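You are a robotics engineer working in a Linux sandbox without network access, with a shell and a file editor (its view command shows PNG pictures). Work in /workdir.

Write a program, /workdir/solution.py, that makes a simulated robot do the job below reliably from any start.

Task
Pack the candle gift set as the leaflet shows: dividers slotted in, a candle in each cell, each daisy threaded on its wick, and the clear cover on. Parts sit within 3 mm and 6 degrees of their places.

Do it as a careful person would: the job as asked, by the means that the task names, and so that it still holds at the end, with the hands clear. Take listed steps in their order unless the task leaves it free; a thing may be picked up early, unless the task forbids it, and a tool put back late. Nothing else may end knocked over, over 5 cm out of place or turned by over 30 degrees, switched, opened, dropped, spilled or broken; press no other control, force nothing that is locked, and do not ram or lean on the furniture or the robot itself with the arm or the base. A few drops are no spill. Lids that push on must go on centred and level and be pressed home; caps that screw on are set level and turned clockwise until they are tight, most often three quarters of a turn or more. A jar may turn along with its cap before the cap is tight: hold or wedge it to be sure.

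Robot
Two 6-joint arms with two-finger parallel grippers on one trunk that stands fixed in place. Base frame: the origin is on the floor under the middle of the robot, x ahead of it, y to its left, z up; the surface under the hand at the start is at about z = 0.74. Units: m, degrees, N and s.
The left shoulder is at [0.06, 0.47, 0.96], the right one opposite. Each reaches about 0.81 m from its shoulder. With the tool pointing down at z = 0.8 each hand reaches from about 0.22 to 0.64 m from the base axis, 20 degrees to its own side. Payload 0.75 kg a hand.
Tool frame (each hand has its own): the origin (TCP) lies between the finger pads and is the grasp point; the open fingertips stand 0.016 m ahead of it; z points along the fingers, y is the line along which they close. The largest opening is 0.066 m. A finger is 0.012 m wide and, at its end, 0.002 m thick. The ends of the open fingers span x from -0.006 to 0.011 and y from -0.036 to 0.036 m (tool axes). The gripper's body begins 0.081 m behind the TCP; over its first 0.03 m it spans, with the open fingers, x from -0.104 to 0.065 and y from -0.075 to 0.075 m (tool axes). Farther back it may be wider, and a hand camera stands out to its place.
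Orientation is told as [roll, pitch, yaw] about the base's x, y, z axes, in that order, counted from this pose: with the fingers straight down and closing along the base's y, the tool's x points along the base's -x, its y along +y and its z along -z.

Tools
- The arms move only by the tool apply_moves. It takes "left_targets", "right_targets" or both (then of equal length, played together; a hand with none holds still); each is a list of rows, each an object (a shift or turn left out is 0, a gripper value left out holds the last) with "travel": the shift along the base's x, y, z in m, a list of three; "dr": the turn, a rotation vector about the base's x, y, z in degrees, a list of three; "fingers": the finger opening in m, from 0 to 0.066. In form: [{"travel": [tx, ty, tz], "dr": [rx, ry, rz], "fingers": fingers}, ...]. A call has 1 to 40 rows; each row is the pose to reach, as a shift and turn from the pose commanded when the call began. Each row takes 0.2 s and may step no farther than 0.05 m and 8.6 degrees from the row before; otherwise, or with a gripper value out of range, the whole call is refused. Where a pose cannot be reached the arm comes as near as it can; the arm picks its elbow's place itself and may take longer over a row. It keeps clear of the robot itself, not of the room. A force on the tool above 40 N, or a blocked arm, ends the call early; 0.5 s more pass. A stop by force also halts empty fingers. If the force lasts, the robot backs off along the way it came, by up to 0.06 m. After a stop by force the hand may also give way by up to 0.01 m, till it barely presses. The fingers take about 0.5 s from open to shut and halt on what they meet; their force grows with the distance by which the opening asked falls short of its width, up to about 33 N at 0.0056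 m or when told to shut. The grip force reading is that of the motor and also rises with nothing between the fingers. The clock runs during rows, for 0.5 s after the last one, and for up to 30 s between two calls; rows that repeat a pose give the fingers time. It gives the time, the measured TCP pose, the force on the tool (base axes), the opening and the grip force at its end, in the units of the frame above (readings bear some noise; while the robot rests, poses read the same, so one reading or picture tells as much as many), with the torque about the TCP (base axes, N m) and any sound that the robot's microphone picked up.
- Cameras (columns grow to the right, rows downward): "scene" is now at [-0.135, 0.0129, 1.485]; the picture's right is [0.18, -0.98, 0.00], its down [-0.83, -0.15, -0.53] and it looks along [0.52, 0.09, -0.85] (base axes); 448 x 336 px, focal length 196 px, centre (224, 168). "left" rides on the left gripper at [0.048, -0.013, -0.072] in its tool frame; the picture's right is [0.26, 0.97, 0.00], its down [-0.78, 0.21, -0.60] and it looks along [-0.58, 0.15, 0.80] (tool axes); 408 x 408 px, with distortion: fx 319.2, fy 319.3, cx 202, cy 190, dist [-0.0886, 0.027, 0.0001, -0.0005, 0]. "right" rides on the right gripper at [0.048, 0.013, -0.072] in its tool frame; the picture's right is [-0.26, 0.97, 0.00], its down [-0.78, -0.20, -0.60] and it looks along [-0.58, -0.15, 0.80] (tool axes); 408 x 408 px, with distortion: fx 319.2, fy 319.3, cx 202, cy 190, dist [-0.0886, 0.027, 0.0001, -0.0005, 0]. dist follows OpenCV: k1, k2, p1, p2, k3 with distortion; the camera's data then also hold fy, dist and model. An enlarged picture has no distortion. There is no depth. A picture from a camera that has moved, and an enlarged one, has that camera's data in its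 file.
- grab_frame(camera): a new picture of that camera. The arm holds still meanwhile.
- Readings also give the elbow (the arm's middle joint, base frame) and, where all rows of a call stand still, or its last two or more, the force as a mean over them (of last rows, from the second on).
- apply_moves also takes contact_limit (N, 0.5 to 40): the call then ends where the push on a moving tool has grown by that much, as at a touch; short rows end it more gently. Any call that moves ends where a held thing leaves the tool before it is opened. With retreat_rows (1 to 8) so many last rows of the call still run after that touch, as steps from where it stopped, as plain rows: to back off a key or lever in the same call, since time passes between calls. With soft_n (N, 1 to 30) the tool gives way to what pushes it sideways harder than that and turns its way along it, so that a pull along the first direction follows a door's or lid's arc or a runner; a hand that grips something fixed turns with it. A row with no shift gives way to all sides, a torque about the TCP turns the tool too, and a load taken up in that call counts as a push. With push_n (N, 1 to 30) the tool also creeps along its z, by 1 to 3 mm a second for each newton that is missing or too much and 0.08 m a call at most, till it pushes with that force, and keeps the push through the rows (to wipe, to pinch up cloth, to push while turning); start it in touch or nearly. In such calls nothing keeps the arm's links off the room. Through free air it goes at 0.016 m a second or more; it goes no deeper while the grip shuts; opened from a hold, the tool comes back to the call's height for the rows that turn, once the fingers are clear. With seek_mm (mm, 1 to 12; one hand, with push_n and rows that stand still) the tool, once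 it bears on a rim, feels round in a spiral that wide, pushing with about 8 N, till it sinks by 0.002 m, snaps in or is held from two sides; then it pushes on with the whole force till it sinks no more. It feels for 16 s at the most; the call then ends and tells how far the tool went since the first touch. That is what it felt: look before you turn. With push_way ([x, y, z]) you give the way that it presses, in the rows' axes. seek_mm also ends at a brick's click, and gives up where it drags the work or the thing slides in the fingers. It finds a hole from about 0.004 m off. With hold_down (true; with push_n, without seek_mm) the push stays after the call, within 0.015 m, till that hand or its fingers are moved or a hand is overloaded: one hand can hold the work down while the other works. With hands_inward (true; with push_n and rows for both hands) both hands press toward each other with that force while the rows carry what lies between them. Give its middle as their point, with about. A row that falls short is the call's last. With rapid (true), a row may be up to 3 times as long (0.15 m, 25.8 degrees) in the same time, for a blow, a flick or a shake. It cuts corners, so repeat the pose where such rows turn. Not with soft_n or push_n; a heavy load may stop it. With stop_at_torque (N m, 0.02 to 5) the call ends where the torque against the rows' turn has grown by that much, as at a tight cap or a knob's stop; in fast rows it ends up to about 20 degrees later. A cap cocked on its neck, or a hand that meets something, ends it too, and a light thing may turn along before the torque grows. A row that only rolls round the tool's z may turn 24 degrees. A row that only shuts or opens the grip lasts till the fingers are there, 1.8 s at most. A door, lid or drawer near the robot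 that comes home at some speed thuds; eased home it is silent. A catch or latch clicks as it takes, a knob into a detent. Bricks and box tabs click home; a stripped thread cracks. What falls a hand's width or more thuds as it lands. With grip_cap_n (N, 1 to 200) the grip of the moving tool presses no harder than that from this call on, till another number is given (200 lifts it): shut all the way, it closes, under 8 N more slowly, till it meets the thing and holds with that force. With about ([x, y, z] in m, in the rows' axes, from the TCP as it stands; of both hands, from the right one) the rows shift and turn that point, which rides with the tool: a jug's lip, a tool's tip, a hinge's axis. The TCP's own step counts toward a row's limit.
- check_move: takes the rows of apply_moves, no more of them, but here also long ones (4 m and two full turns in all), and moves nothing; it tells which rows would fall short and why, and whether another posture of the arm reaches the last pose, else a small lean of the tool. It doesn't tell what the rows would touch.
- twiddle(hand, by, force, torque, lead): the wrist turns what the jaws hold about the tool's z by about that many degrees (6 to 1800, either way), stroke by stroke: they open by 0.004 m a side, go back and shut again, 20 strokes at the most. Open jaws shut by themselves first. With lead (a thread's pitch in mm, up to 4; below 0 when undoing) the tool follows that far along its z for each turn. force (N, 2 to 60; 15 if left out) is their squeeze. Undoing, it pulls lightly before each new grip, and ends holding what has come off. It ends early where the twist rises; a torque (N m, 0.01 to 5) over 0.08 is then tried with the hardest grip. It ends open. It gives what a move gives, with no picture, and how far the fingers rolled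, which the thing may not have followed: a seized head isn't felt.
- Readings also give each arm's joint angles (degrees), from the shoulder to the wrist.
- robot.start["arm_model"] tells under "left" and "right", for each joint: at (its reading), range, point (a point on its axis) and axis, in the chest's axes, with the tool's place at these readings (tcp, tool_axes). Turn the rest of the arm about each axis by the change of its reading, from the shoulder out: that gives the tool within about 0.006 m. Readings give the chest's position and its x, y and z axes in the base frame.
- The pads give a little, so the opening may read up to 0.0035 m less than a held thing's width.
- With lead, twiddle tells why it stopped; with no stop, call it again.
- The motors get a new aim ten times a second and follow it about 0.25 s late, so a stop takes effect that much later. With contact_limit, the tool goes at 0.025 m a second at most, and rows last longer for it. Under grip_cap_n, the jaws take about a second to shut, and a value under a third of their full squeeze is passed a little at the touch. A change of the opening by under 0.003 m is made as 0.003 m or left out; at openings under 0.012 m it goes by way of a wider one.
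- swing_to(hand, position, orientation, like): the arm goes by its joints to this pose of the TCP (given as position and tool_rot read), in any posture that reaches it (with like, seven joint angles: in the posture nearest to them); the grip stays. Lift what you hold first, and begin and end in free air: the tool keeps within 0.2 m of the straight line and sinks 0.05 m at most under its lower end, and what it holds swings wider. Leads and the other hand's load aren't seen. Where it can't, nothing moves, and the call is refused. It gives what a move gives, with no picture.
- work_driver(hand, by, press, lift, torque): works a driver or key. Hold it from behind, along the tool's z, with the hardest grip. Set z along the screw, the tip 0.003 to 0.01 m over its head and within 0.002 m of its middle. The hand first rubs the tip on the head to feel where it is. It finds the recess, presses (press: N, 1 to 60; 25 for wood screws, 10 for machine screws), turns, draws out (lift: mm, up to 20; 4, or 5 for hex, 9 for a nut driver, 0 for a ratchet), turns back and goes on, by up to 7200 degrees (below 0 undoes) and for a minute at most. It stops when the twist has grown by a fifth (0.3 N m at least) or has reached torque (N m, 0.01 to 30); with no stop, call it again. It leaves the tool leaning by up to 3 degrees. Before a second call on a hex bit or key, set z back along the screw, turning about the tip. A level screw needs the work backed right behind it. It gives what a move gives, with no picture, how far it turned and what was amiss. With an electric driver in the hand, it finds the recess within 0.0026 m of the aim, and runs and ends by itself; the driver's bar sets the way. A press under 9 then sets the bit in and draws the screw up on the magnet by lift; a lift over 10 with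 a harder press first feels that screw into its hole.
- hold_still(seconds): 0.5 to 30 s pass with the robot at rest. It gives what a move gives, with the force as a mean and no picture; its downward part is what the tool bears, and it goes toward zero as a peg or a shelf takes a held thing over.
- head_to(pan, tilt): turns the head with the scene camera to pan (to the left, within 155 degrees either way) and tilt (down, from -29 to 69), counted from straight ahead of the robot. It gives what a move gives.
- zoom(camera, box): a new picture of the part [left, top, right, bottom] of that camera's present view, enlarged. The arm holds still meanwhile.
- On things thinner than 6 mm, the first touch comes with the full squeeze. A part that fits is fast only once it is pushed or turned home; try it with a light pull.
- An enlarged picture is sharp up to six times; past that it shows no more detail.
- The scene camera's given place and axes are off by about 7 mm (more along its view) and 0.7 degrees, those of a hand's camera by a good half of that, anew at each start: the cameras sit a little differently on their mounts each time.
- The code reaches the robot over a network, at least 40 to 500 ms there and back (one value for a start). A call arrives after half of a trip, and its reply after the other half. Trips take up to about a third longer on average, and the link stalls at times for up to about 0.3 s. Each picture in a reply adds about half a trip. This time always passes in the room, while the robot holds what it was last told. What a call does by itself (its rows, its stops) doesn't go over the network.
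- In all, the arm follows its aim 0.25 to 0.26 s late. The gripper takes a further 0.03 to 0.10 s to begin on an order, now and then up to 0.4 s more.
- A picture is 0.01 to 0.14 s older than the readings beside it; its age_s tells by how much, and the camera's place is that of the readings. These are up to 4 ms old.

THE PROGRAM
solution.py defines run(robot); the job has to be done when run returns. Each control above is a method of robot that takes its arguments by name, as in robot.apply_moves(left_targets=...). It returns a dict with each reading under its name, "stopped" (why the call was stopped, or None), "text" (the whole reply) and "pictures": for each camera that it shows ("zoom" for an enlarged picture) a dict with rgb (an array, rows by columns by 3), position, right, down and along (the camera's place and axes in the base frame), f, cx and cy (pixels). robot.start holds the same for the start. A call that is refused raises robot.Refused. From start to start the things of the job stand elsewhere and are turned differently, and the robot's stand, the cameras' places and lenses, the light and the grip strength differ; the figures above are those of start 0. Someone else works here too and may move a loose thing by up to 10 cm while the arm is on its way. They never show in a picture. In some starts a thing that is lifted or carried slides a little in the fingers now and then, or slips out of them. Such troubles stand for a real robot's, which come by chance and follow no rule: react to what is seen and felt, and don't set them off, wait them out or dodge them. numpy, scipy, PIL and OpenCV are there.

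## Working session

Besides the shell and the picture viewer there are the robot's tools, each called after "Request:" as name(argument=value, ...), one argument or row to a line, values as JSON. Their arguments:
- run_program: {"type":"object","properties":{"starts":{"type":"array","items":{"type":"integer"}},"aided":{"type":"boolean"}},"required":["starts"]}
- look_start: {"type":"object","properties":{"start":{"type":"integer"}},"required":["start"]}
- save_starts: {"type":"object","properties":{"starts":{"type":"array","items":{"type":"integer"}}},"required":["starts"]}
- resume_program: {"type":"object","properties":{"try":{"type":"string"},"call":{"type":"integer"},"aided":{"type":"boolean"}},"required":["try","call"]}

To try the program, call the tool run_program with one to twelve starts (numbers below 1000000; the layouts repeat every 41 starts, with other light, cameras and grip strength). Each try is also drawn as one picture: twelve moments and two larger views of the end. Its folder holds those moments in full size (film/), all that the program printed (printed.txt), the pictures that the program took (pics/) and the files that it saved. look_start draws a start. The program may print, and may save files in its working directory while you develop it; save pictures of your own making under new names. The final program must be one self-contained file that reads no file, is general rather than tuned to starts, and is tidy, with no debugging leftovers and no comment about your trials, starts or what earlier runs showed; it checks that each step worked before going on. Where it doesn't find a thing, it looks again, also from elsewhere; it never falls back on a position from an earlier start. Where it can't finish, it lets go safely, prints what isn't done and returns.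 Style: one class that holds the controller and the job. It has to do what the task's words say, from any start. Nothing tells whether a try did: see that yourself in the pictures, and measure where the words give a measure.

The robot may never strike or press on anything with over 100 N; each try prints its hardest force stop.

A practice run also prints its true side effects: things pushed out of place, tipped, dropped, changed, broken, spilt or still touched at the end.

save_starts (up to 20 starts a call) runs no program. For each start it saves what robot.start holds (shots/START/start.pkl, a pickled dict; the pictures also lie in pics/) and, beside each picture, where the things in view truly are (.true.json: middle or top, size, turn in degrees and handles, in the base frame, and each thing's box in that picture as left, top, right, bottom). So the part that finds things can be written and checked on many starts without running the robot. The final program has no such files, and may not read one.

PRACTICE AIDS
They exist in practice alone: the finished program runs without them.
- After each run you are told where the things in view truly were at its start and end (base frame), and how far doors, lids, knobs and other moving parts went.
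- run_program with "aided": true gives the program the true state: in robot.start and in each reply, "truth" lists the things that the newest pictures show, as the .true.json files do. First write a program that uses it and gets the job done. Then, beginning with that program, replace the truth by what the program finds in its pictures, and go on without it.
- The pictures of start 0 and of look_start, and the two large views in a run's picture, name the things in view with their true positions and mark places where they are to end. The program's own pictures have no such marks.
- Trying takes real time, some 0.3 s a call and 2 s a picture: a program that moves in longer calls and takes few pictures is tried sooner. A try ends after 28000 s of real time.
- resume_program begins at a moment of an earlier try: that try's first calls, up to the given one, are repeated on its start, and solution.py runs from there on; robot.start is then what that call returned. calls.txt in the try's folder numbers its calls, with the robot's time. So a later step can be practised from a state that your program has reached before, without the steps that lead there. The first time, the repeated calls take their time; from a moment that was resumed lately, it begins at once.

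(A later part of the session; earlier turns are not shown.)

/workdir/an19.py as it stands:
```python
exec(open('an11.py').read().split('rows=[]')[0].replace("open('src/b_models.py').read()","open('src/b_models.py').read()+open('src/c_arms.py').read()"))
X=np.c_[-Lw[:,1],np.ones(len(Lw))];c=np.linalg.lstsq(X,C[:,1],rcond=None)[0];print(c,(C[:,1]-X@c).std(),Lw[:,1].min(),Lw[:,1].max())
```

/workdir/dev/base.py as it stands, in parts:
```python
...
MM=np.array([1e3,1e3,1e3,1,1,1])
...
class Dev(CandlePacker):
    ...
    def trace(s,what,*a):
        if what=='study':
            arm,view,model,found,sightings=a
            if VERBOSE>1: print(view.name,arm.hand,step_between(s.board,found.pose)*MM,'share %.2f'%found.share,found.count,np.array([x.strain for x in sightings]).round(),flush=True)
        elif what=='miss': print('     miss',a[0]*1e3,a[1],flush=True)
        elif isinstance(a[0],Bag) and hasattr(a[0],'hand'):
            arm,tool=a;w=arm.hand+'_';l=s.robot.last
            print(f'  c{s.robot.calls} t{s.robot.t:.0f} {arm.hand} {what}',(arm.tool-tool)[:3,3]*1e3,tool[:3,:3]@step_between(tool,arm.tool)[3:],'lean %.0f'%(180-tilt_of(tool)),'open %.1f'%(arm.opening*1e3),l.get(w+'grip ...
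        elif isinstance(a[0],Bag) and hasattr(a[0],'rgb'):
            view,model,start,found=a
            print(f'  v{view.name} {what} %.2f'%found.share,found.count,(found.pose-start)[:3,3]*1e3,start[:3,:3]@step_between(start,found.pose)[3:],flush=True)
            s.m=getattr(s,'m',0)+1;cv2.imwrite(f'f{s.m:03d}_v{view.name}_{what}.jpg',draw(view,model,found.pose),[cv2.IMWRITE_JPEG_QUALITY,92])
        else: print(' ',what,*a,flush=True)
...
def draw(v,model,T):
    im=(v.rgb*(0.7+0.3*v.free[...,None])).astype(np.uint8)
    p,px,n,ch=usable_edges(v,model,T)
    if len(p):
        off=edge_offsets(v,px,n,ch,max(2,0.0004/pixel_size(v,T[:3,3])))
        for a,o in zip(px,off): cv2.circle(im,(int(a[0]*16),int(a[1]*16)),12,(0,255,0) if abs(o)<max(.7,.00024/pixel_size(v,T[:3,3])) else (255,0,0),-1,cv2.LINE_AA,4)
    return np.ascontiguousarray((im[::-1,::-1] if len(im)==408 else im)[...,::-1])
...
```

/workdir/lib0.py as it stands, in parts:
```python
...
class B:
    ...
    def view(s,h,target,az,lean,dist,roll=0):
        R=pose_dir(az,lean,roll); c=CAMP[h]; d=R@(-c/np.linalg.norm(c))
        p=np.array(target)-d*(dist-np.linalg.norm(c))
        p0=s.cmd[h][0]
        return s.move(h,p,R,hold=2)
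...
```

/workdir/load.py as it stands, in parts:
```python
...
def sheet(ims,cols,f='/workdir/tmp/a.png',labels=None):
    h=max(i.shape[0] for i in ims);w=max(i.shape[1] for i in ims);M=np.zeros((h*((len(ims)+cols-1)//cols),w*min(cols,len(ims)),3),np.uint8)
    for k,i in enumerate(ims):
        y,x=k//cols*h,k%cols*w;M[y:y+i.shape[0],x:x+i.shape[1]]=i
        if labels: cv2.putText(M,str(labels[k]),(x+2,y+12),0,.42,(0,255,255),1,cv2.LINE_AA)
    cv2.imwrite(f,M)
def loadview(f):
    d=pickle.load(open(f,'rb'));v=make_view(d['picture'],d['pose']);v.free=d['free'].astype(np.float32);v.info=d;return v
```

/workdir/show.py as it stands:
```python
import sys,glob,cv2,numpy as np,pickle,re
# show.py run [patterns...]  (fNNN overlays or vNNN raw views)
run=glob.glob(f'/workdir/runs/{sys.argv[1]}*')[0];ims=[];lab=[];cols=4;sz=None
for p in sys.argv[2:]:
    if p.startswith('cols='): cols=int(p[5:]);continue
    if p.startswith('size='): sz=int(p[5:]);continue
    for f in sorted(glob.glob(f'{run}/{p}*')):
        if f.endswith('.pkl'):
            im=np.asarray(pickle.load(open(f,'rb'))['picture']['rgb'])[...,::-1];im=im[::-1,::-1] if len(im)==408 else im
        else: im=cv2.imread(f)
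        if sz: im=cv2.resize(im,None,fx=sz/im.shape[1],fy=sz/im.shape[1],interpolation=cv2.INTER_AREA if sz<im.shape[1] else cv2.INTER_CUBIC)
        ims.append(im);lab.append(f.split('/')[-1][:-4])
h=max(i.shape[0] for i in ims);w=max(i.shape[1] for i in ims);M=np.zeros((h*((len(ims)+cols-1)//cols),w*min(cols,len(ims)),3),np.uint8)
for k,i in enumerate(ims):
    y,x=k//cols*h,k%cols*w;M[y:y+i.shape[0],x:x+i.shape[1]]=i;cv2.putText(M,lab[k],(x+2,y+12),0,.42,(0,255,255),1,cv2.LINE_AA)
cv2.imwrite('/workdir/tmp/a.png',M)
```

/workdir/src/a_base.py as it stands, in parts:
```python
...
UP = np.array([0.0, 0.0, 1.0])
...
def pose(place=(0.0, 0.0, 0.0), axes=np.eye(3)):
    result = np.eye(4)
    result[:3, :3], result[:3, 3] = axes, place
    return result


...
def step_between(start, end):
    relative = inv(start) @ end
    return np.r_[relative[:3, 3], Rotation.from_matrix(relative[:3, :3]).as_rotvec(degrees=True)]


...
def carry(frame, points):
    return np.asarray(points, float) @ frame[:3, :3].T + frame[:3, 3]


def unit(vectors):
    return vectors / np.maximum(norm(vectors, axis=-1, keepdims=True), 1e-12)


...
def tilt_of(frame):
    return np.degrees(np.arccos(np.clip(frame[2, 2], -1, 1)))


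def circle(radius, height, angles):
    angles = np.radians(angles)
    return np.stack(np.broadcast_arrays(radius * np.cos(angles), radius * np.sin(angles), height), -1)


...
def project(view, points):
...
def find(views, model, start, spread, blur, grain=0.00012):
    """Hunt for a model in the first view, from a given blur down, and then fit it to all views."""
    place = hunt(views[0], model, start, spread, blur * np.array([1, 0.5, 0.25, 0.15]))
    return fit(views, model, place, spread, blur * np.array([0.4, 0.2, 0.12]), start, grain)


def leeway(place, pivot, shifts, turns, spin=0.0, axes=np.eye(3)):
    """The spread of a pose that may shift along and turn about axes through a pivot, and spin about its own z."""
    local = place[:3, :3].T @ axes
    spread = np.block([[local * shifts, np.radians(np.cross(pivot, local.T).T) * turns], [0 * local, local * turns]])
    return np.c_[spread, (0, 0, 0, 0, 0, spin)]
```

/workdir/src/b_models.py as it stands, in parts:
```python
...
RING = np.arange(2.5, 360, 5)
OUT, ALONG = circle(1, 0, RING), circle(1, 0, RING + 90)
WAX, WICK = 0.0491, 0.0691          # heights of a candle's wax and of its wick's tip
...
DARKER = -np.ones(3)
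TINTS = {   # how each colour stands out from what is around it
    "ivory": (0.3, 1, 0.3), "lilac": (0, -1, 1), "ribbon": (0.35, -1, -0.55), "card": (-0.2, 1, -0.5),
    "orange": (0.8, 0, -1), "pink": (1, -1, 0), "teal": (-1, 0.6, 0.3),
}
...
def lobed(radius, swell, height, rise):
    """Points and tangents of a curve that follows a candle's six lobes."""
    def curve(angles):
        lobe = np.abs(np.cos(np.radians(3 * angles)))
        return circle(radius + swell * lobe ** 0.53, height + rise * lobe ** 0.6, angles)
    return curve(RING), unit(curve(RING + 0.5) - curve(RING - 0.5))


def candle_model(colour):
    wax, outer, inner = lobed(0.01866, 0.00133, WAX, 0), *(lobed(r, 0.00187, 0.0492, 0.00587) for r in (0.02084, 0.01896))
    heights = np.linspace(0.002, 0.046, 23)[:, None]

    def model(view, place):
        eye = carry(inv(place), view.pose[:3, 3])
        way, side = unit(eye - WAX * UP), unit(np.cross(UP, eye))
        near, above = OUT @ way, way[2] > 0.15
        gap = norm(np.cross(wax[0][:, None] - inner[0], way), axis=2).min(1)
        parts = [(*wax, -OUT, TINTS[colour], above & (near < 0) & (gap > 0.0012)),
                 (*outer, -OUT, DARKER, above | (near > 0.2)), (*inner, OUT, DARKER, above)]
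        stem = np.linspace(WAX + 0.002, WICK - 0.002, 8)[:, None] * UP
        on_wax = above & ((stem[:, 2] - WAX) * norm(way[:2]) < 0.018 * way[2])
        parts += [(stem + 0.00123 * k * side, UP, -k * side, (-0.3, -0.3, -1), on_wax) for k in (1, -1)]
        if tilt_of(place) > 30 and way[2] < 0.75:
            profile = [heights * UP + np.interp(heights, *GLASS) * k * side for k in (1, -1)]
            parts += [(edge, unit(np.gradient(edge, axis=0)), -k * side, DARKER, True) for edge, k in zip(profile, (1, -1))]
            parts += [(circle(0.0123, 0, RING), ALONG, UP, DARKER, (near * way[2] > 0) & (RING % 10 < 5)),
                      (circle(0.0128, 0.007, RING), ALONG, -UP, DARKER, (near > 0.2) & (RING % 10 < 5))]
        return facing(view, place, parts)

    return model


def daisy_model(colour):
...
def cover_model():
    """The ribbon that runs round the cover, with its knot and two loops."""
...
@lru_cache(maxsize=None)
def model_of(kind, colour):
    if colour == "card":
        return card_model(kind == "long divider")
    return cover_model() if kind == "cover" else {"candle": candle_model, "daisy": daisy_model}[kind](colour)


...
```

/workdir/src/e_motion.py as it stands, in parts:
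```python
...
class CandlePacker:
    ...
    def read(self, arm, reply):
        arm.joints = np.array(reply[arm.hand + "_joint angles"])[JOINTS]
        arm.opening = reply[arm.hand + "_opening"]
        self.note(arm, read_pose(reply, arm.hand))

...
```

```bash
cd /workdir && grep -v -e lifted -e hover -e 'at grasp' -e tray runs/029_start3/printed.txt | cut -c1-130 | head -84; python3 show.py 029 'f*_v09[5-9]_[lh]' 'f*_v1[0-3]?_[lh]' cols=7 size=230
```

```text
  v084 locate 0.71 151 [0.97 0.23 1.48] [ 0.49 -9.06 -0.43]
  c253 t480 right gripped [-1.16 -0.2  -0.25] [-0.01  0.37 -0.06] lean 35 open 41.3 20.8 [-6.4, -0.5, 3.7]
  v085 held 0.68 61 [-0.42 -0.12 -0.52] [-0.09  0.36  1.67]
     miss [0.08 0.85 1.8 ] [-0.25 -0.02 -0.01]
  c257 t492 right gate [ 0.68 -0.26 -1.77] [-0.25 -0.02 -0.01] lean 45 open 41.3 21.0 [-1.9, -2.4, 2.1]
  c259 t493 right sunk [1.17 0.53 0.53] [ 0.05 -0.04 -0.  ] lean 45 open 41.3 20.7 [-3.8, -4.7, 4.7]
  v088 locate 0.71 121 [-0.77 -0.12 -0.14] [ 0.05 -0.12  0.2 ]
  v089 locate 0.87 163 [-0.44  0.87  0.69] [ 0.01 -0.11 -0.09]
  c269 t512 left gripped [ 0.93 -1.19  0.24] [-0.02  0.01 -0.08] lean 22 open 41.3 20.9 [0.4, -1.0, 0.4]
  v090 held 0.63 77 [ 1.44 -1.78  0.51] [-0.37  0.1  -0.2 ]
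     miss [ 1.65 -0.03  1.29] [0.13 0.64 0.  ]
     miss [-0.43  0.74  0.5 ] [-0.09  0.44 -0.31]
  c274 t524 left gate [ 0.5  -0.76 -0.49] [-0.09  0.44 -0.31] lean 22 open 41.3 20.9 [1.4, -1.7, 1.3]
  c276 t525 left sunk [ 0.65 -0.82  0.98] [-0.34  0.24 -0.  ] lean 22 open 41.3 20.8 [-1.2, -0.8, 5.3]
  v093 locate 0.77 144 [-0.2  -0.38 -0.03] [ 0.09 -0.04 -0.12]
candle ivory True 530.2
  v094 locate 0.94 178 [ 0.3  -0.22  1.19] [ 0.07 -0.13  0.28]
  c286 t542 right gripped [1.75 1.3  1.75] [ 0.34 -0.43  0.01] lean 8 open 41.6 20.5 [3.8, 1.9, 7.8]
  v095 held 0.51 69 [ 0.04 -0.37 -0.65] [-2.55  1.33 -0.08]
     miss [1.2  0.15 0.52] [-0.29  0.06 -0.05]
  c290 t549 right gate [-0.4  -0.83 -0.52] [-0.29  0.06 -0.05] lean 11 open 41.6 20.5 [-0.9, 0.7, 2.1]
  c292 t551 right sunk [ 0.03 -0.23 -0.03] [-0.21 -0.    0.  ] lean 11 open 41.6 20.9 [-1.8, -2.0, 6.1]
  v098 locate 0.76 143 [-1.01 -0.46  0.72] [ 0.06 -0.11  0.07]
  v099 locate 0.88 161 [0.26 0.77 0.47] [ 0.   -0.09  0.12]
  c302 t569 left gripped [-0.82  0.28 -0.01] [0.26 0.18 0.04] lean 0 open 40.9 20.8 [-1.1, 2.1, 4.2]
  v100 held 0.70 94 [-0.03  0.03  0.18] [-0.43  0.45 -0.32]
     miss [ 1.07  0.52 -0.23] [-0.1   0.16 -0.08]
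     miss [ 0.2  -0.31  0.27] [0.04 0.01 0.02]
  c307 t582 left gate [-0.02  0.33 -0.27] [0.04 0.01 0.02] lean 0 open 40.6 19.9 [0.6, -0.6, 1.0]
  c309 t583 left sunk [-0.03 -0.01  0.41] [-0.04 -0.05  0.  ] lean 0 open 40.9 20.6 [-1.7, 0.5, 8.2]
  v103 locate 0.30 56 [-2.36  0.73 -0.01] [-0.02 -0.03 -3.1 ]
candle lilac True 588.8
  v104 locate 0.83 83 [0.   0.39 0.65] [-0.02 -0.02 -0.  ]
  c318 t599 left gripped [-0.05 -1.4   0.18] [-0.17 -0.04 -0.01] lean 15 open 25.7 12.9 [2.1, -3.2, 3.5]
  v105 held 0.71 72 [ 1.09 -0.95 -0.64] [ 0.05  0.01 -0.  ]
  v105 locate 0.71 125 [ 0.05  0.75 -0.31] [ 0.04 -0.05 -0.71]
     miss [ 0.74 -0.35  0.27] [ 0.48  0.22 -0.1 ]
     miss [ 0.22 -0.36 -0.61] [ 0.34  0.23 -0.23]
  c323 t609 left gate [0.16 0.31 0.62] [ 0.34  0.23 -0.23] lean 15 open 25.7 14.1 [0.7, -0.1, 2.1]
  c325 t611 left sunk [0.23 0.06 5.3 ] [ 0.33  0.09 -0.  ] lean 15 open 25.7 13.3 [1.5, -1.6, 1.6]
  v108 locate 0.68 67 [-1.08  1.85 -0.73] [ 0.01  0.   -0.  ]
daisy orange True 615.7
  v109 locate 0.96 96 [0.12 0.17 0.44] [ 0.   -0.01 -0.  ]
  c334 t624 left gripped [ 1.39 -0.74  0.94] [-0.11  0.01  0.04] lean 15 open 25.7 13.1 [-3.8, 1.3, 2.1]
  v110 held 0.98 99 [ 0.76 -0.39 -0.15] [0.09 0.1  0.  ]
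  v110 locate 0.66 112 [-0.67 -0.1  -0.09] [-0.06 -0.08 -0.67]
     miss [0.55 0.39 0.9 ] [ 0.23 -0.07 -0.08]
     miss [ 0.42  0.69 -0.21] [ 0.13  0.35 -0.26]
     miss [-0.13 -1.08  0.13] [-0.02  0.09 -0.06]
     miss [1.1  0.5  1.88] [ 0.3   0.24 -0.2 ]
     miss [ 0.31  0.91 -0.19] [ 0.03  0.17 -0.26]
     miss [-0.05 -0.76  0.23] [-0.05  0.22 -0.09]
     miss [ 0.76  0.55 -1.01] [ 0.14  0.34 -0.05]
  c344 t646 left gate [-0.83 -0.05  1.01] [ 0.14  0.34 -0.05] lean 15 open 25.7 13.0 [1.2, -0.8, 2.0]
  c346 t648 left sunk [-0.73 -0.48  6.08] [0.08 0.26 0.  ] lean 15 open 25.7 13.1 [1.4, -0.3, 2.1]
  v113 locate 0.80 78 [ 1.12 -0.49 -0.7 ] [0.01 0.01 0.  ]
daisy pink True 653.2
  v114 locate 1.00 90 [0.21 0.03 0.45] [-0.   -0.01 -0.  ]
  c355 t662 left gripped [-2.78  0.65 -0.75] [ 0.25  0.26 -0.02] lean 0 open 26.1 12.2 [-2.5, 3.4, 5.9]
  v115 held 0.92 90 [ 0.35 -0.18 -0.76] [1.23 1.26 0.01]
  v115 locate 0.36 61 [-0.27 -0.17  0.32] [ 0.02 -0.11 24.28]
     miss [1.35 0.01 0.22] [ 0.17  0.35 -0.02]
     miss [-0.18  0.5   0.83] [ 0.03  0.35 -0.02]
  c360 t672 left gate [-0.07 -0.51 -0.83] [ 0.03  0.35 -0.02] lean 1 open 26.4 12.4 [-2.5, 2.3, 1.0]
  c362 t674 left sunk [-0.47 -0.31  6.35] [-0.05  0.29  0.  ] lean 1 open 26.4 12.9 [0.7, 0.3, 2.0]
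  v118 locate 0.78 72 [ 0.72 -0.62 -0.1 ] [-0.   -0.01 -0.  ]
daisy teal True 679.0
  v119 locate 0.98 86 [0.16 0.23 0.38] [-0.   -0.01 -0.  ]
  c371 t688 left gripped [-0.14  0.34 -0.75] [-0.    0.22 -0.07] lean 0 open 26.4 12.4 [-0.5, 0.3, 3.2]
  v120 held 0.84 82 [ 0.79 -0.39 -1.14] [0.56 0.99 0.  ]
  v120 locate 0.29 47 [ 0.43 -2.46  0.96] [ 0.01 -0.02  1.67]
     miss [1.19 0.75 0.12] [ 0.23  0.24 -0.27]
     miss [-0.74  0.26 -0.35] [ 0.04  0.12 -0.17]
     miss [0.05 0.58 0.73] [ 0.14  0.29 -0.17]
  c377 t701 left gate [-0.25 -0.52 -0.73] [ 0.14  0.29 -0.17] lean 1 open 26.4 12.2 [-4.0, 2.3, 1.7]
  c379 t703 left sunk [-0.03 -0.49  8.15] [0.09 0.21 0.  ] lean 1 open 26.4 12.8 [1.7, -0.3, 2.1]
  v123 locate 0.78 70 [ 0.82 -0.26 -0.26] [-0.   -0.02 -0.  ]
daisy teal True 707.7
  v124 locate 1.00 86 [ 0.19 -0.04 -0.04] [-0.  0.  0.]
  c388 t716 left gripped [-1.48 -1.57  0.21] [-0.07  0.14 -0.02] lean 10 open 26.1 13.2 [1.4, -2.5, 7.5]
  v125 held 0.94 83 [-0.33  0.09 -0.08] [ 0.16  0.23 -0.  ]
  v125 locate 0.39 50 [-1.21 -1.56  0.08] [-0.01 -0.01  0.99]
     miss [0.83 0.04 0.31] [ 0.41  0.35 -0.16]
     miss [-0.1   0.53 -1.77] [ 0.27  0.32 -0.14]
```

View /workdir/tmp/a.png

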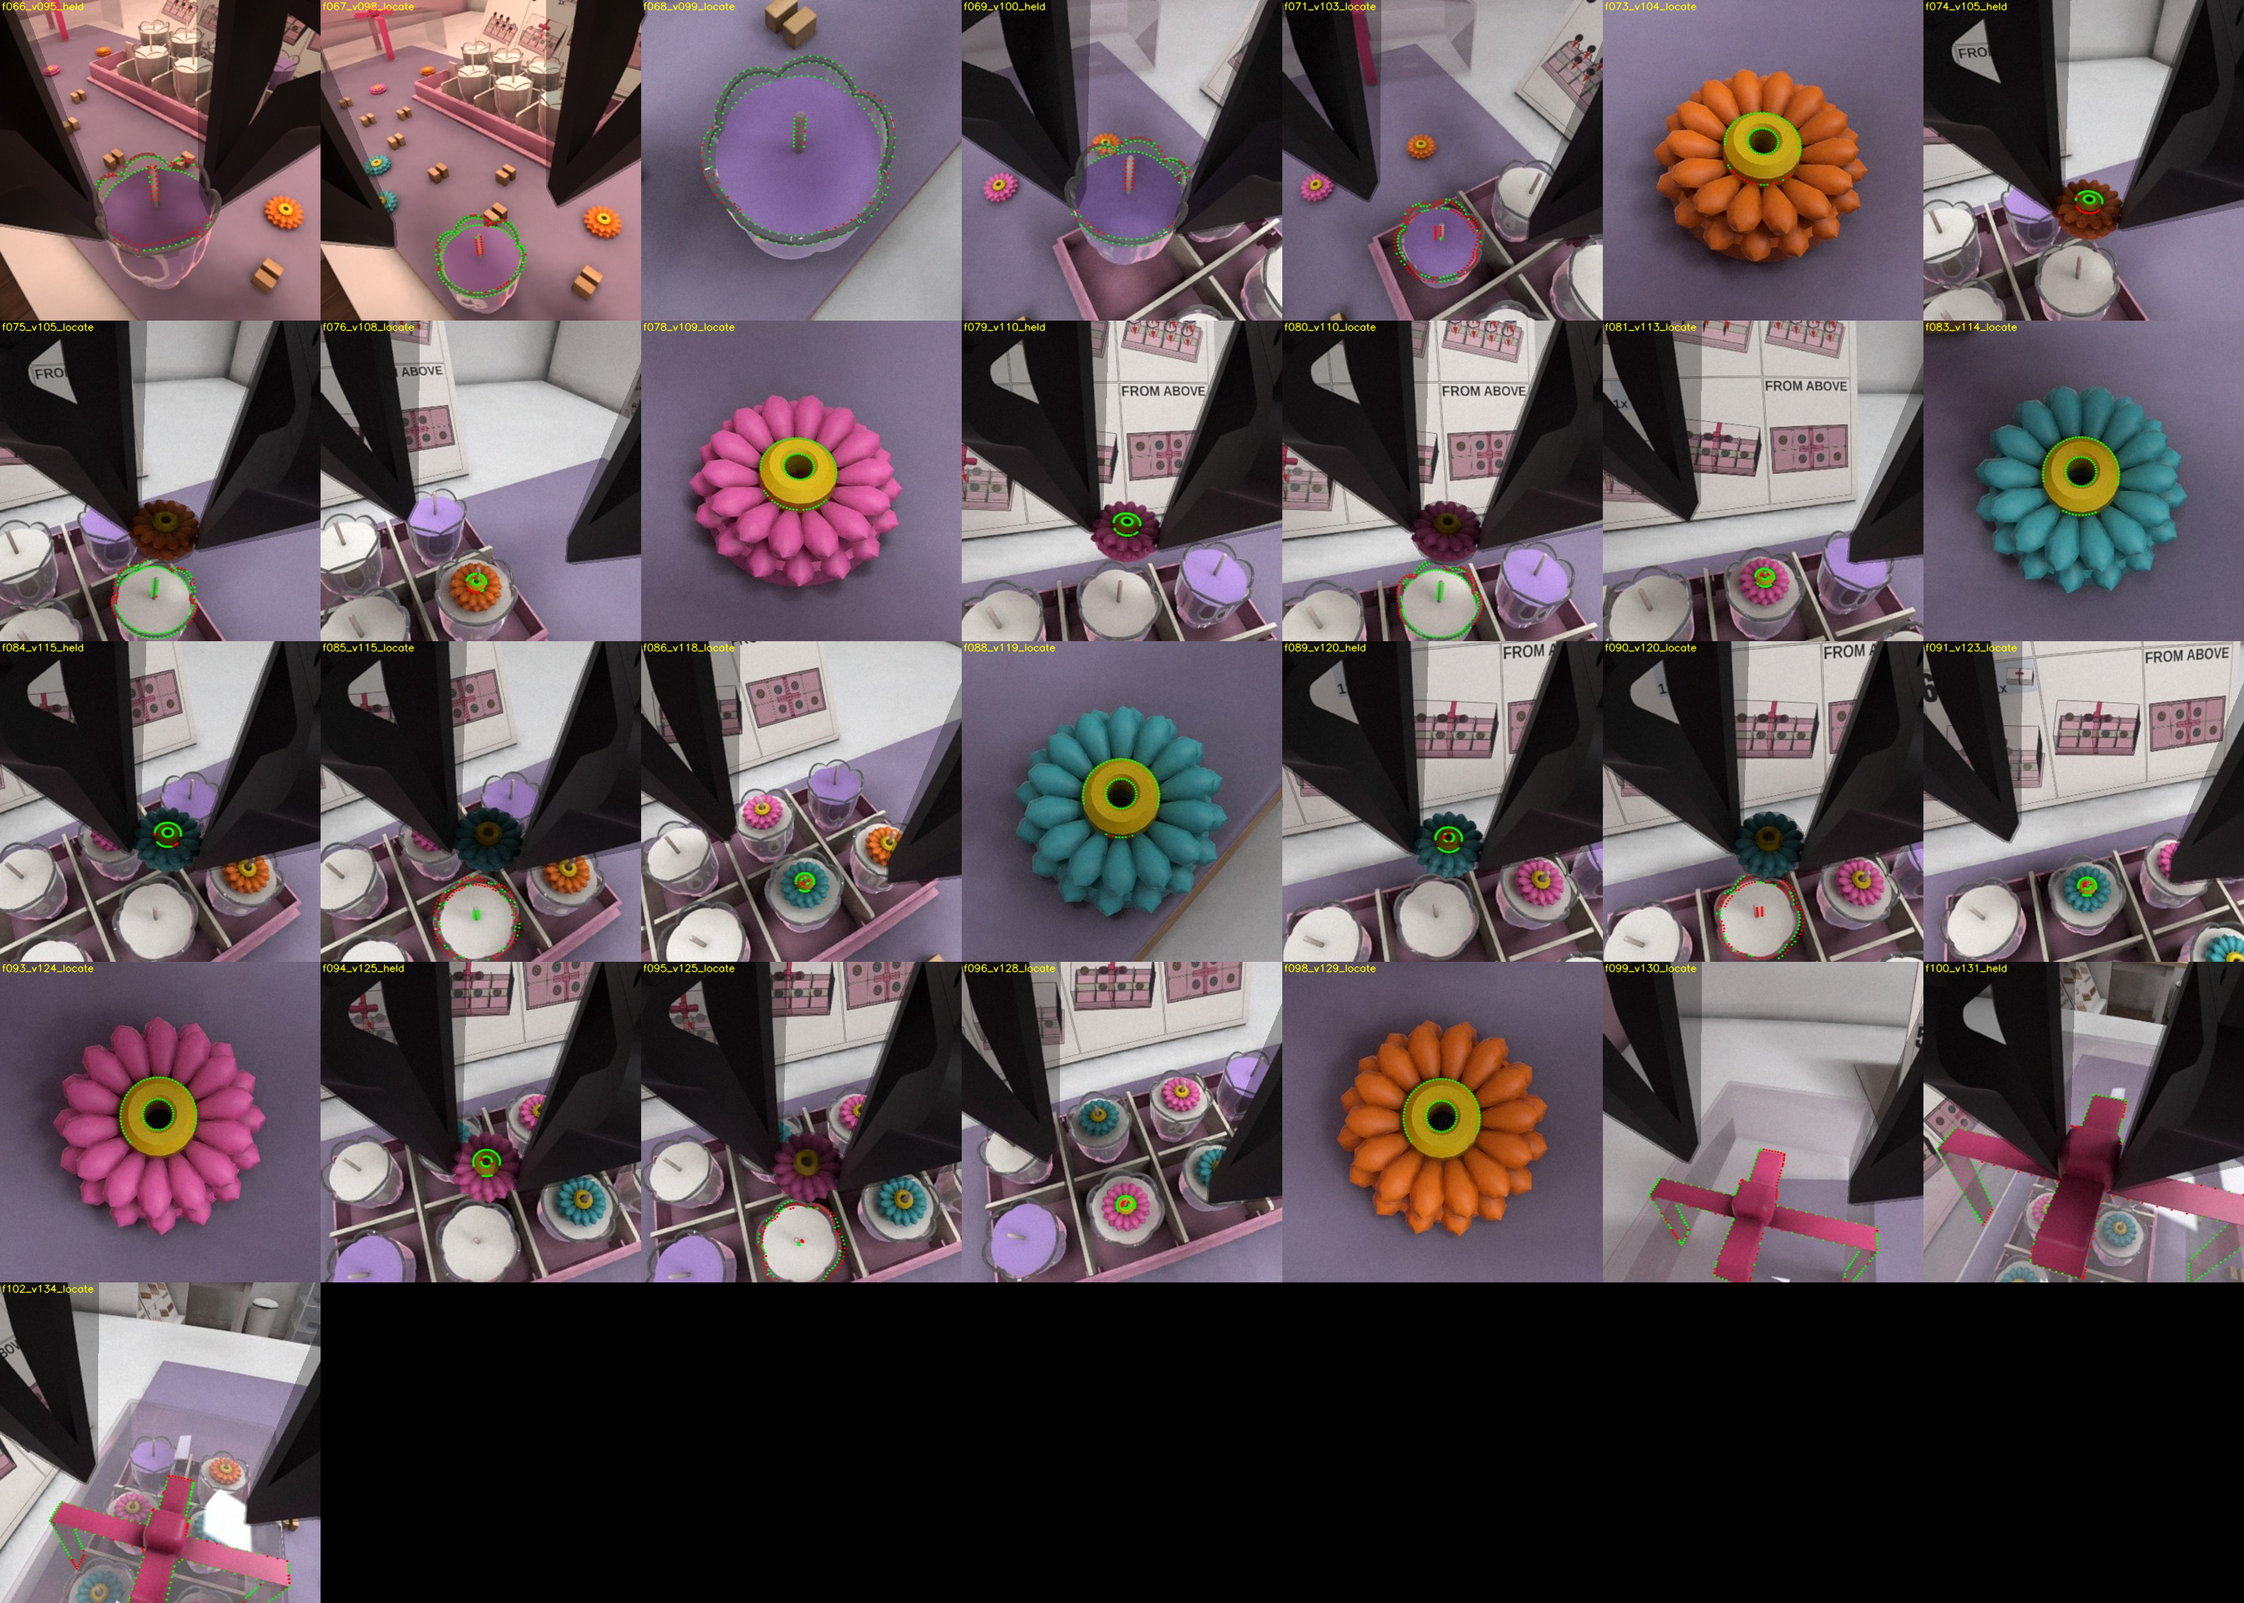

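```bash
cd /workdir && python3 - <<'E'
s=open('show.py').read()
s=s.replace("for p in sys.argv[2:]:","for p in sorted(sys.argv[2:],key=lambda p:'=' not in p):")
open('show.py','w').write(s)
s=open('dev/base.py').read()
s=s.replace("""            s.m=getattr(s,'m',0)+1;""","""            s.m=getattr(s,'m',0)+1;pickle.dump(dict(what=what,view=view.name,start=start,found=found.pose,share=found.share,free=np.packbits(view.free>0.5),more=a[4:]),open(f'g{s.m:03d}_v{view.name}_{what}.pkl','wb'));""").replace("view,model,start,found=a","view,model,start,found=a[:4]")
open('dev/base.py','w').write(s)
E
cat > tmp/s12.py <<'E'
exec(open('/workdir/load.py').read())
st=pickle.load(open(sorted(glob.glob('runs/029_start3/*.pk'))[-1],'rb'))
ims=[];lab=[]
for k,g in ((83,9),(103,11),(115,7),(120,8),(125,9),(73,8),(105,5),(110,6)):
    v=loadview(glob.glob(f'runs/02[89]_start3/v{k:03d}*')[0]);t=st['goals'][g].thing;m=model_of('candle',t.colour)
    sp=leeway(t.pose,.045*UP,(.002,.002,.0008),(.2,.2,1),20)
    r=find([v],m,t.pose,sp,.002);print(k,r.share,r.count,step_between(t.pose,r.pose)*MM)
    c=project(v,carry(r.pose,WAX*UP)).round().astype(int);h=70
    for mm in (None,m):
        im=draw(v,mm,r.pose,3,False);im=cv2.copyMakeBorder(im,300,300,300,300,0);ims.append(im[300+3*(c[1]-h):300+3*(c[1]+h),300+3*(c[0]-h):300+3*(c[0]+h)][::-1,::-1]);lab.append(k)
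sheet(ims,4,labels=lab)
E
python3 tmp/s12.py
```

```text
83 0.3442622950819672 63 [  0.9   -0.32  -0.69  -0.03  -0.03 -24.96]
103 0.2864864864864865 53 [ 2.44  0.37 -0.21  0.01  0.02 -2.88]
115 0.3473053892215569 58 [ 0.57  0.31  0.28  0.03 -0.03 24.01]
120 0.25 44 [-0.06  2.4   0.67 -0.02  0.01  0.3 ]
125 0.35074626865671643 47 [1.45 1.68 0.31 0.01 0.01 1.33]
73 0.4731182795698925 88 [ 0.33  0.09 -0.26  0.06 -0.    0.77]
105 0.6878306878306878 130 [-0.42  0.03  0.17 -0.03  0.03  0.2 ]
110 0.6318681318681318 115 [ 0.41 -0.08 -0.31  0.01 -0.06  0.41]
```

View /workdir/tmp/a.png

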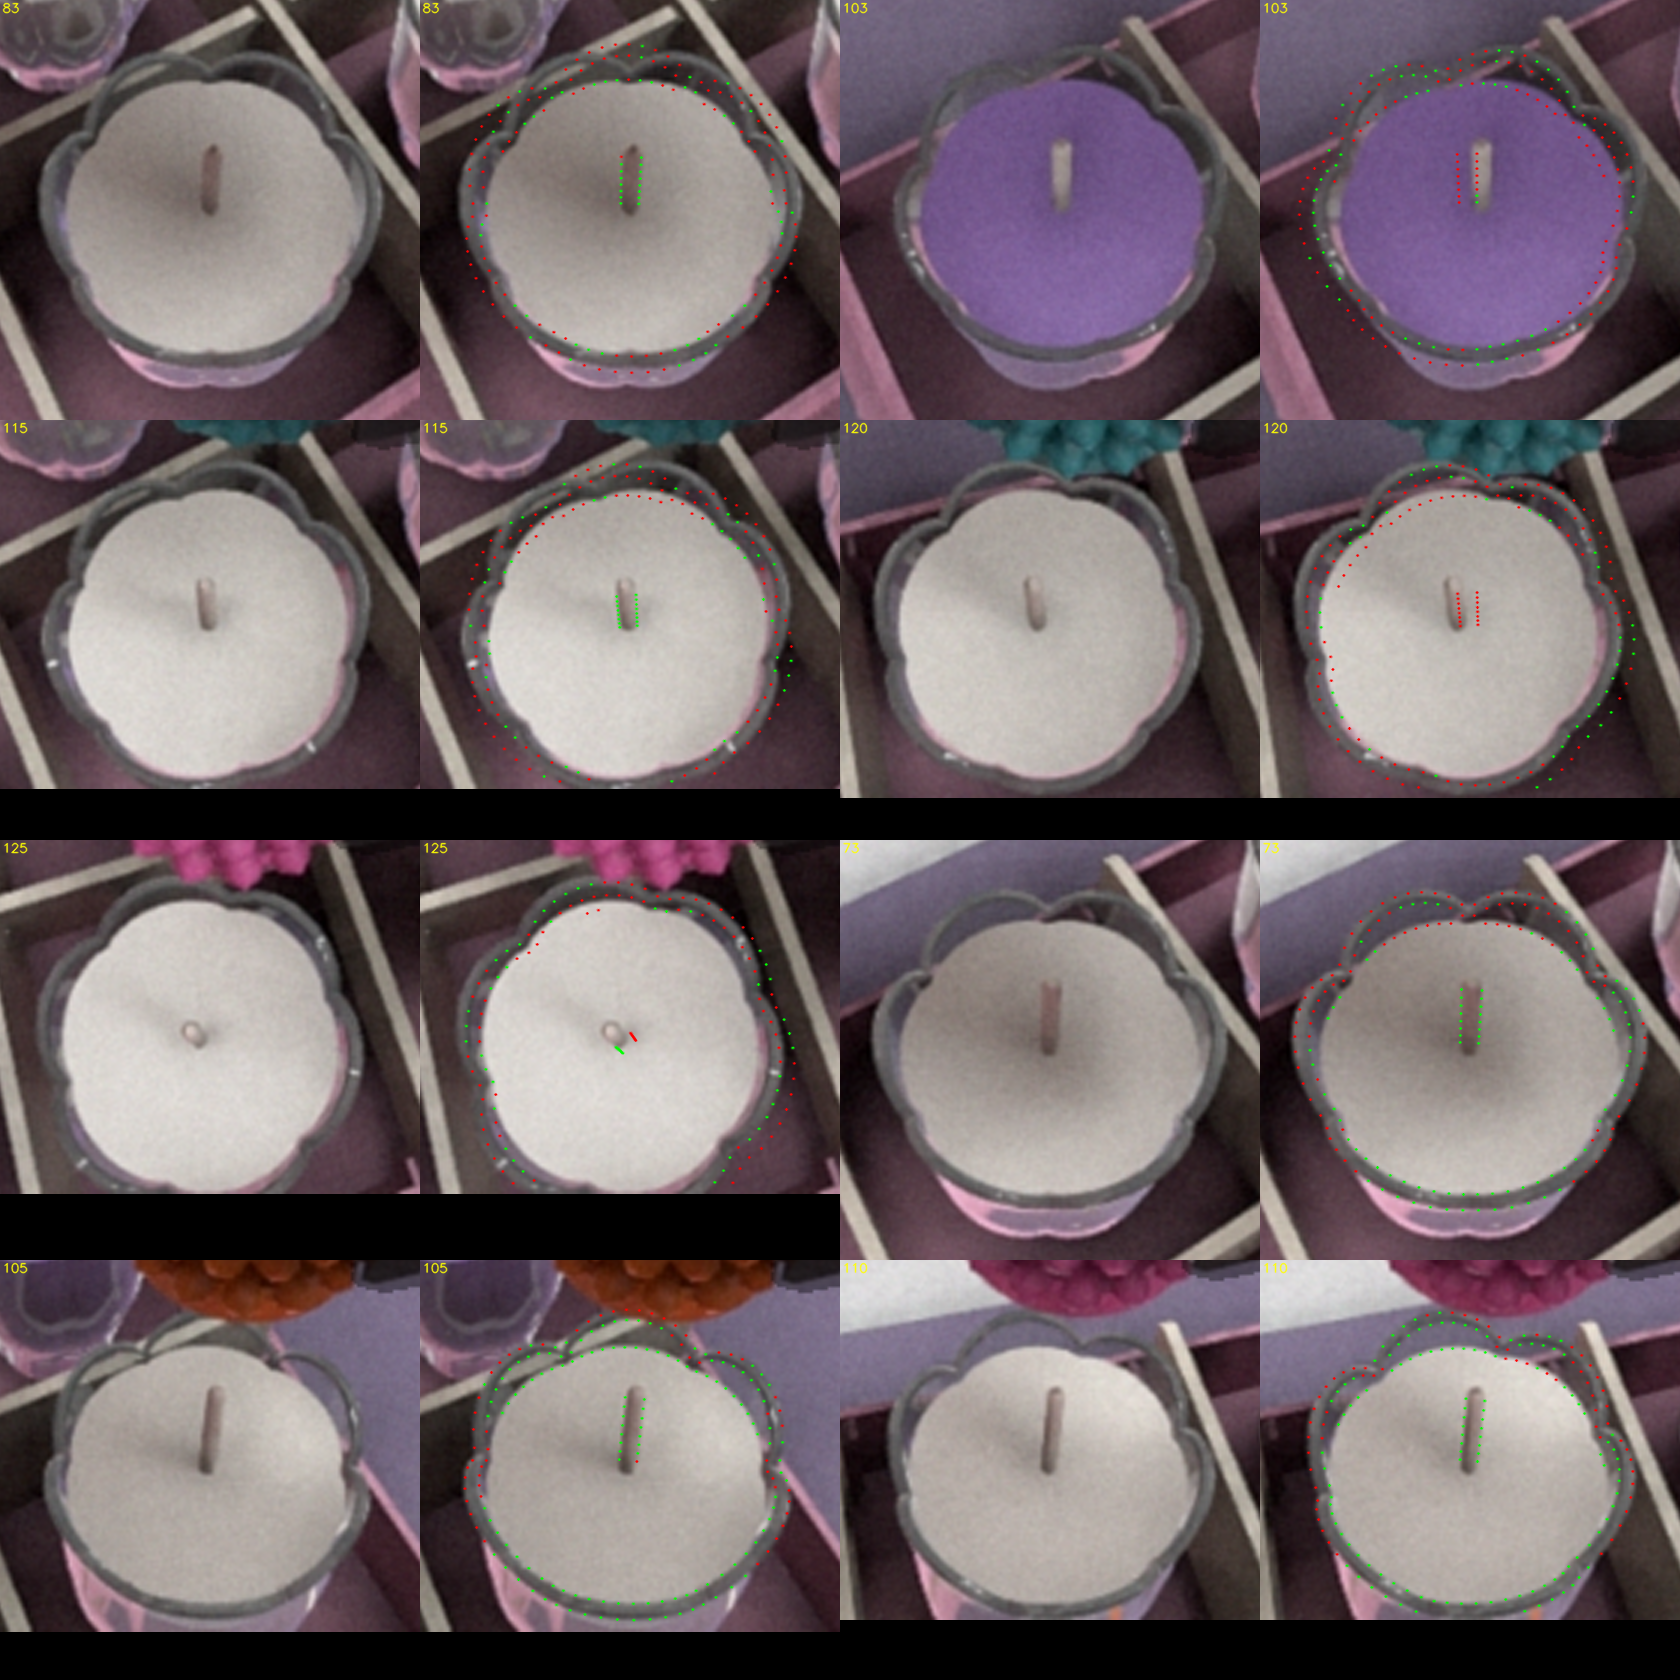

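```bash
cd /workdir && python3 - <<'E'
p='src/b_models.py';s=open(p).read()
a=s.index("def candle_model(colour):");b=s.index("        if tilt_of(place) > 30")
s=s[:a]+'''def candle_model(colour, packed):
    """The wax, the wick and the glass; the rim doesn't stand out once the candle is packed in its dark cell."""
    wax, outer, inner = lobed(0.01866, 0.00133, WAX, 0), *(lobed(r, 0.00187, 0.0492, 0.00587) for r in (0.02084, 0.01896))
    heights, tint = np.linspace(0.002, 0.046, 23)[:, None], np.array(TINTS[colour])

    def model(view, place):
        eye = carry(inv(place), view.pose[:3, 3])
        way, side = unit(eye - WAX * UP), unit(np.cross(UP, eye))
        near, above = OUT @ way, way[2] > 0.15
        shadow = inner[0] + (inner[0] - eye) * (inner[0][:, 2:] - WAX) / max(eye[2] - 0.056, 0.001)
        gap = ((shadow - wax[0]) * OUT).sum(1)
        parts = [(*wax, -OUT, tint, above & (gap > 0.0012 * (not packed))), (*inner, -OUT, tint, above & (gap < 0))]
        if not packed:
            parts += [(*outer, -OUT, DARKER, above | (near > 0.2)), (*inner, OUT, DARKER, above & (gap > 0))]
        stem = np.linspace(WAX + 0.002, WICK - 0.002, 8)[:, None] * UP
        on_wax = above & ((stem[:, 2] - WAX) * norm(way[:2]) < 0.018 * way[2])
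        parts += [(stem + 0.00123 * k * side, UP, k * side, tint, on_wax) for k in (1, -1)]
        parts += [(circle(0.00123, WAX, RING), ALONG, OUT, tint, above & (near > 0) & (RING % 30 < 5))]
'''+s[b:]
s=s.replace('''def model_of(kind, colour):''','''def model_of(kind, colour, packed=False):''')
s=s.replace('''    return cover_model() if kind == "cover" else {"candle": candle_model, "daisy": daisy_model}[kind](colour)''','''    return cover_model() if kind == "cover" else daisy_model(colour) if kind == "daisy" else candle_model(colour, packed)''')
open(p,'w').write(s)
E
sed -i "s/model_of('candle',t.colour)/model_of('candle',t.colour,True)/; s/for mm in (None,m)/for mm in (m,)/" tmp/s12.py; python3 tmp/s12.py; cp tmp/a.png tmp/b.png; python3 show.py 025_start17 'v00[2-5]' cols=4; python3 -c "
import cv2,numpy as np
a=cv2.imread('/workdir/tmp/a.png');b=cv2.imread('/workdir/tmp/b.png');b=cv2.resize(b,None,fx=.7,fy=.7,interpolation=cv2.INTER_AREA);b=cv2.copyMakeBorder(b,0,0,0,a.shape[1]-b.shape[1],0);cv2.imwrite('/workdir/tmp/a.png',np.vstack([b,a]))"
```

```text
83 0.8829787234042553 83 [ 0.94 -0.25  0.03  0.03 -0.01  2.44]
103 0.7659574468085106 72 [ 0.45  0.38  0.   -0.04  0.06  0.21]
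115 0.9148936170212766 86 [ 0.06  0.82  0.83  0.09 -0.01 -0.4 ]
120 0.9148936170212766 86 [-1.1   1.03  1.37  0.07  0.07  0.25]
125 1.0 89 [-0.05  0.47 -0.43  0.    0.01  2.07]
73 0.9468085106382979 89 [ 0.51 -0.09  0.83  0.06  0.06  0.7 ]
105 0.9361702127659575 88 [-0.27 -0.04  0.59 -0.05  0.05  0.2 ]
110 0.8829787234042553 83 [ 0.08 -0.07  0.59 -0.07 -0.07  0.78]
```

View /workdir/tmp/a.png

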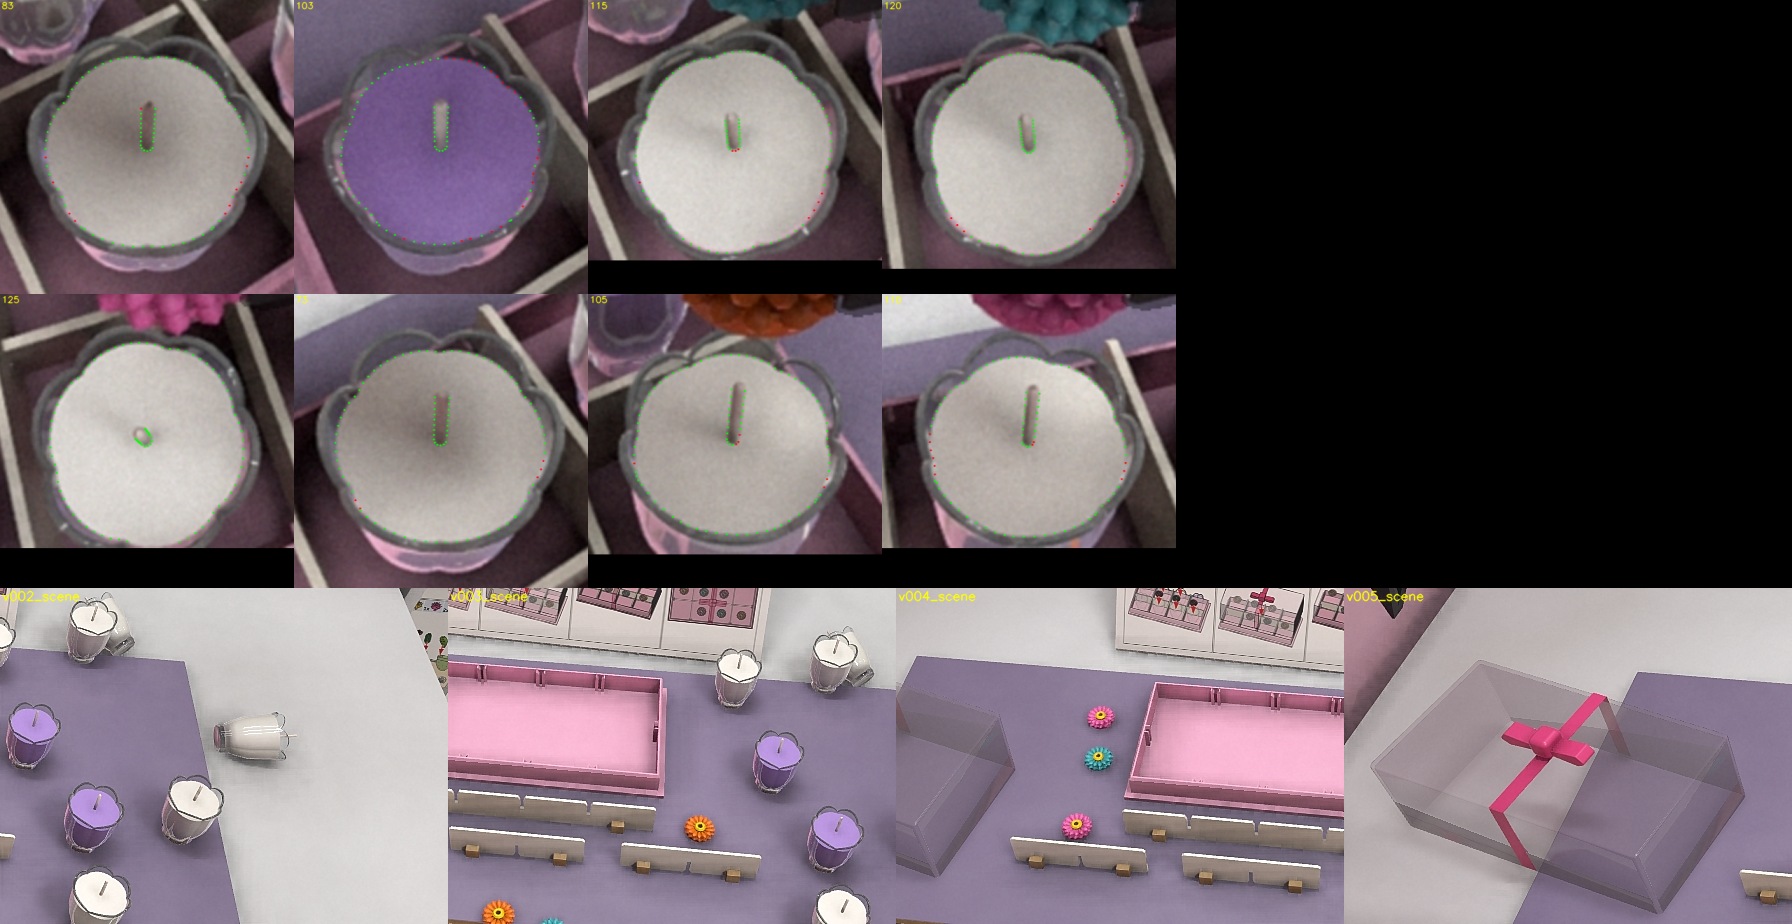

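```bash
cd /workdir && ls runs/025_start13 runs/005_start1 | head -40 && python3 - <<'E'
exec(open('/workdir/load.py').read())
v=loadview('runs/025_start17/v002_scene.pkl')
print(v.info.keys(),v.info['board'][:3,3]);print(v.info['truth'][0]);print(len(v.info['truth']))
E
cat dev/t25.py; cat runs/025_start17/printed.txt | head
```

```text
runs/005_start1:
000_scene.pkl
001_zscene.pkl
002_zscene.pkl
003_zscene.pkl
004_zscene.pkl
005_zscene.pkl
calls.txt
film
film.png
pics
printed.txt
solution.py

runs/025_start13:
calls.txt
film
film.png
pics
printed.txt
solution.py
v000_scene.pkl
v001_scene.pkl
v002_scene.pkl
v003_scene.pkl
v004_scene.pkl
v005_scene.pkl
dict_keys(['picture', 'pose', 'free', 'truth', 'call', 'board', 'tray', 'tag']) [0.51 0.07 0.75]
{'name': 'long divider', 'centre': [0.406, 0.08, 0.766], 'size': [0.246, 0.003, 0.034], 'yaw': -90.0, 'tilt': 0, 'foot_top_z': [0.749, 0.783]}
16
def run(robot):
    s=Dev(robot);t0=time.time()
    for arm in s.arms: s.swing_aside(arm)
    f=s.find_board();print('board',s.board[:3,3]*1e3,f.share)
    for y in(-.41,-.14,.14,.41):
        s.overlook(carry(s.board,(-.035,y,.02)),.22)
    print(time.time()-t0,s.robot.t)
board [508.91  69.32 749.  ] 0.8725779967159277
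9.027304649353027 4.9
```

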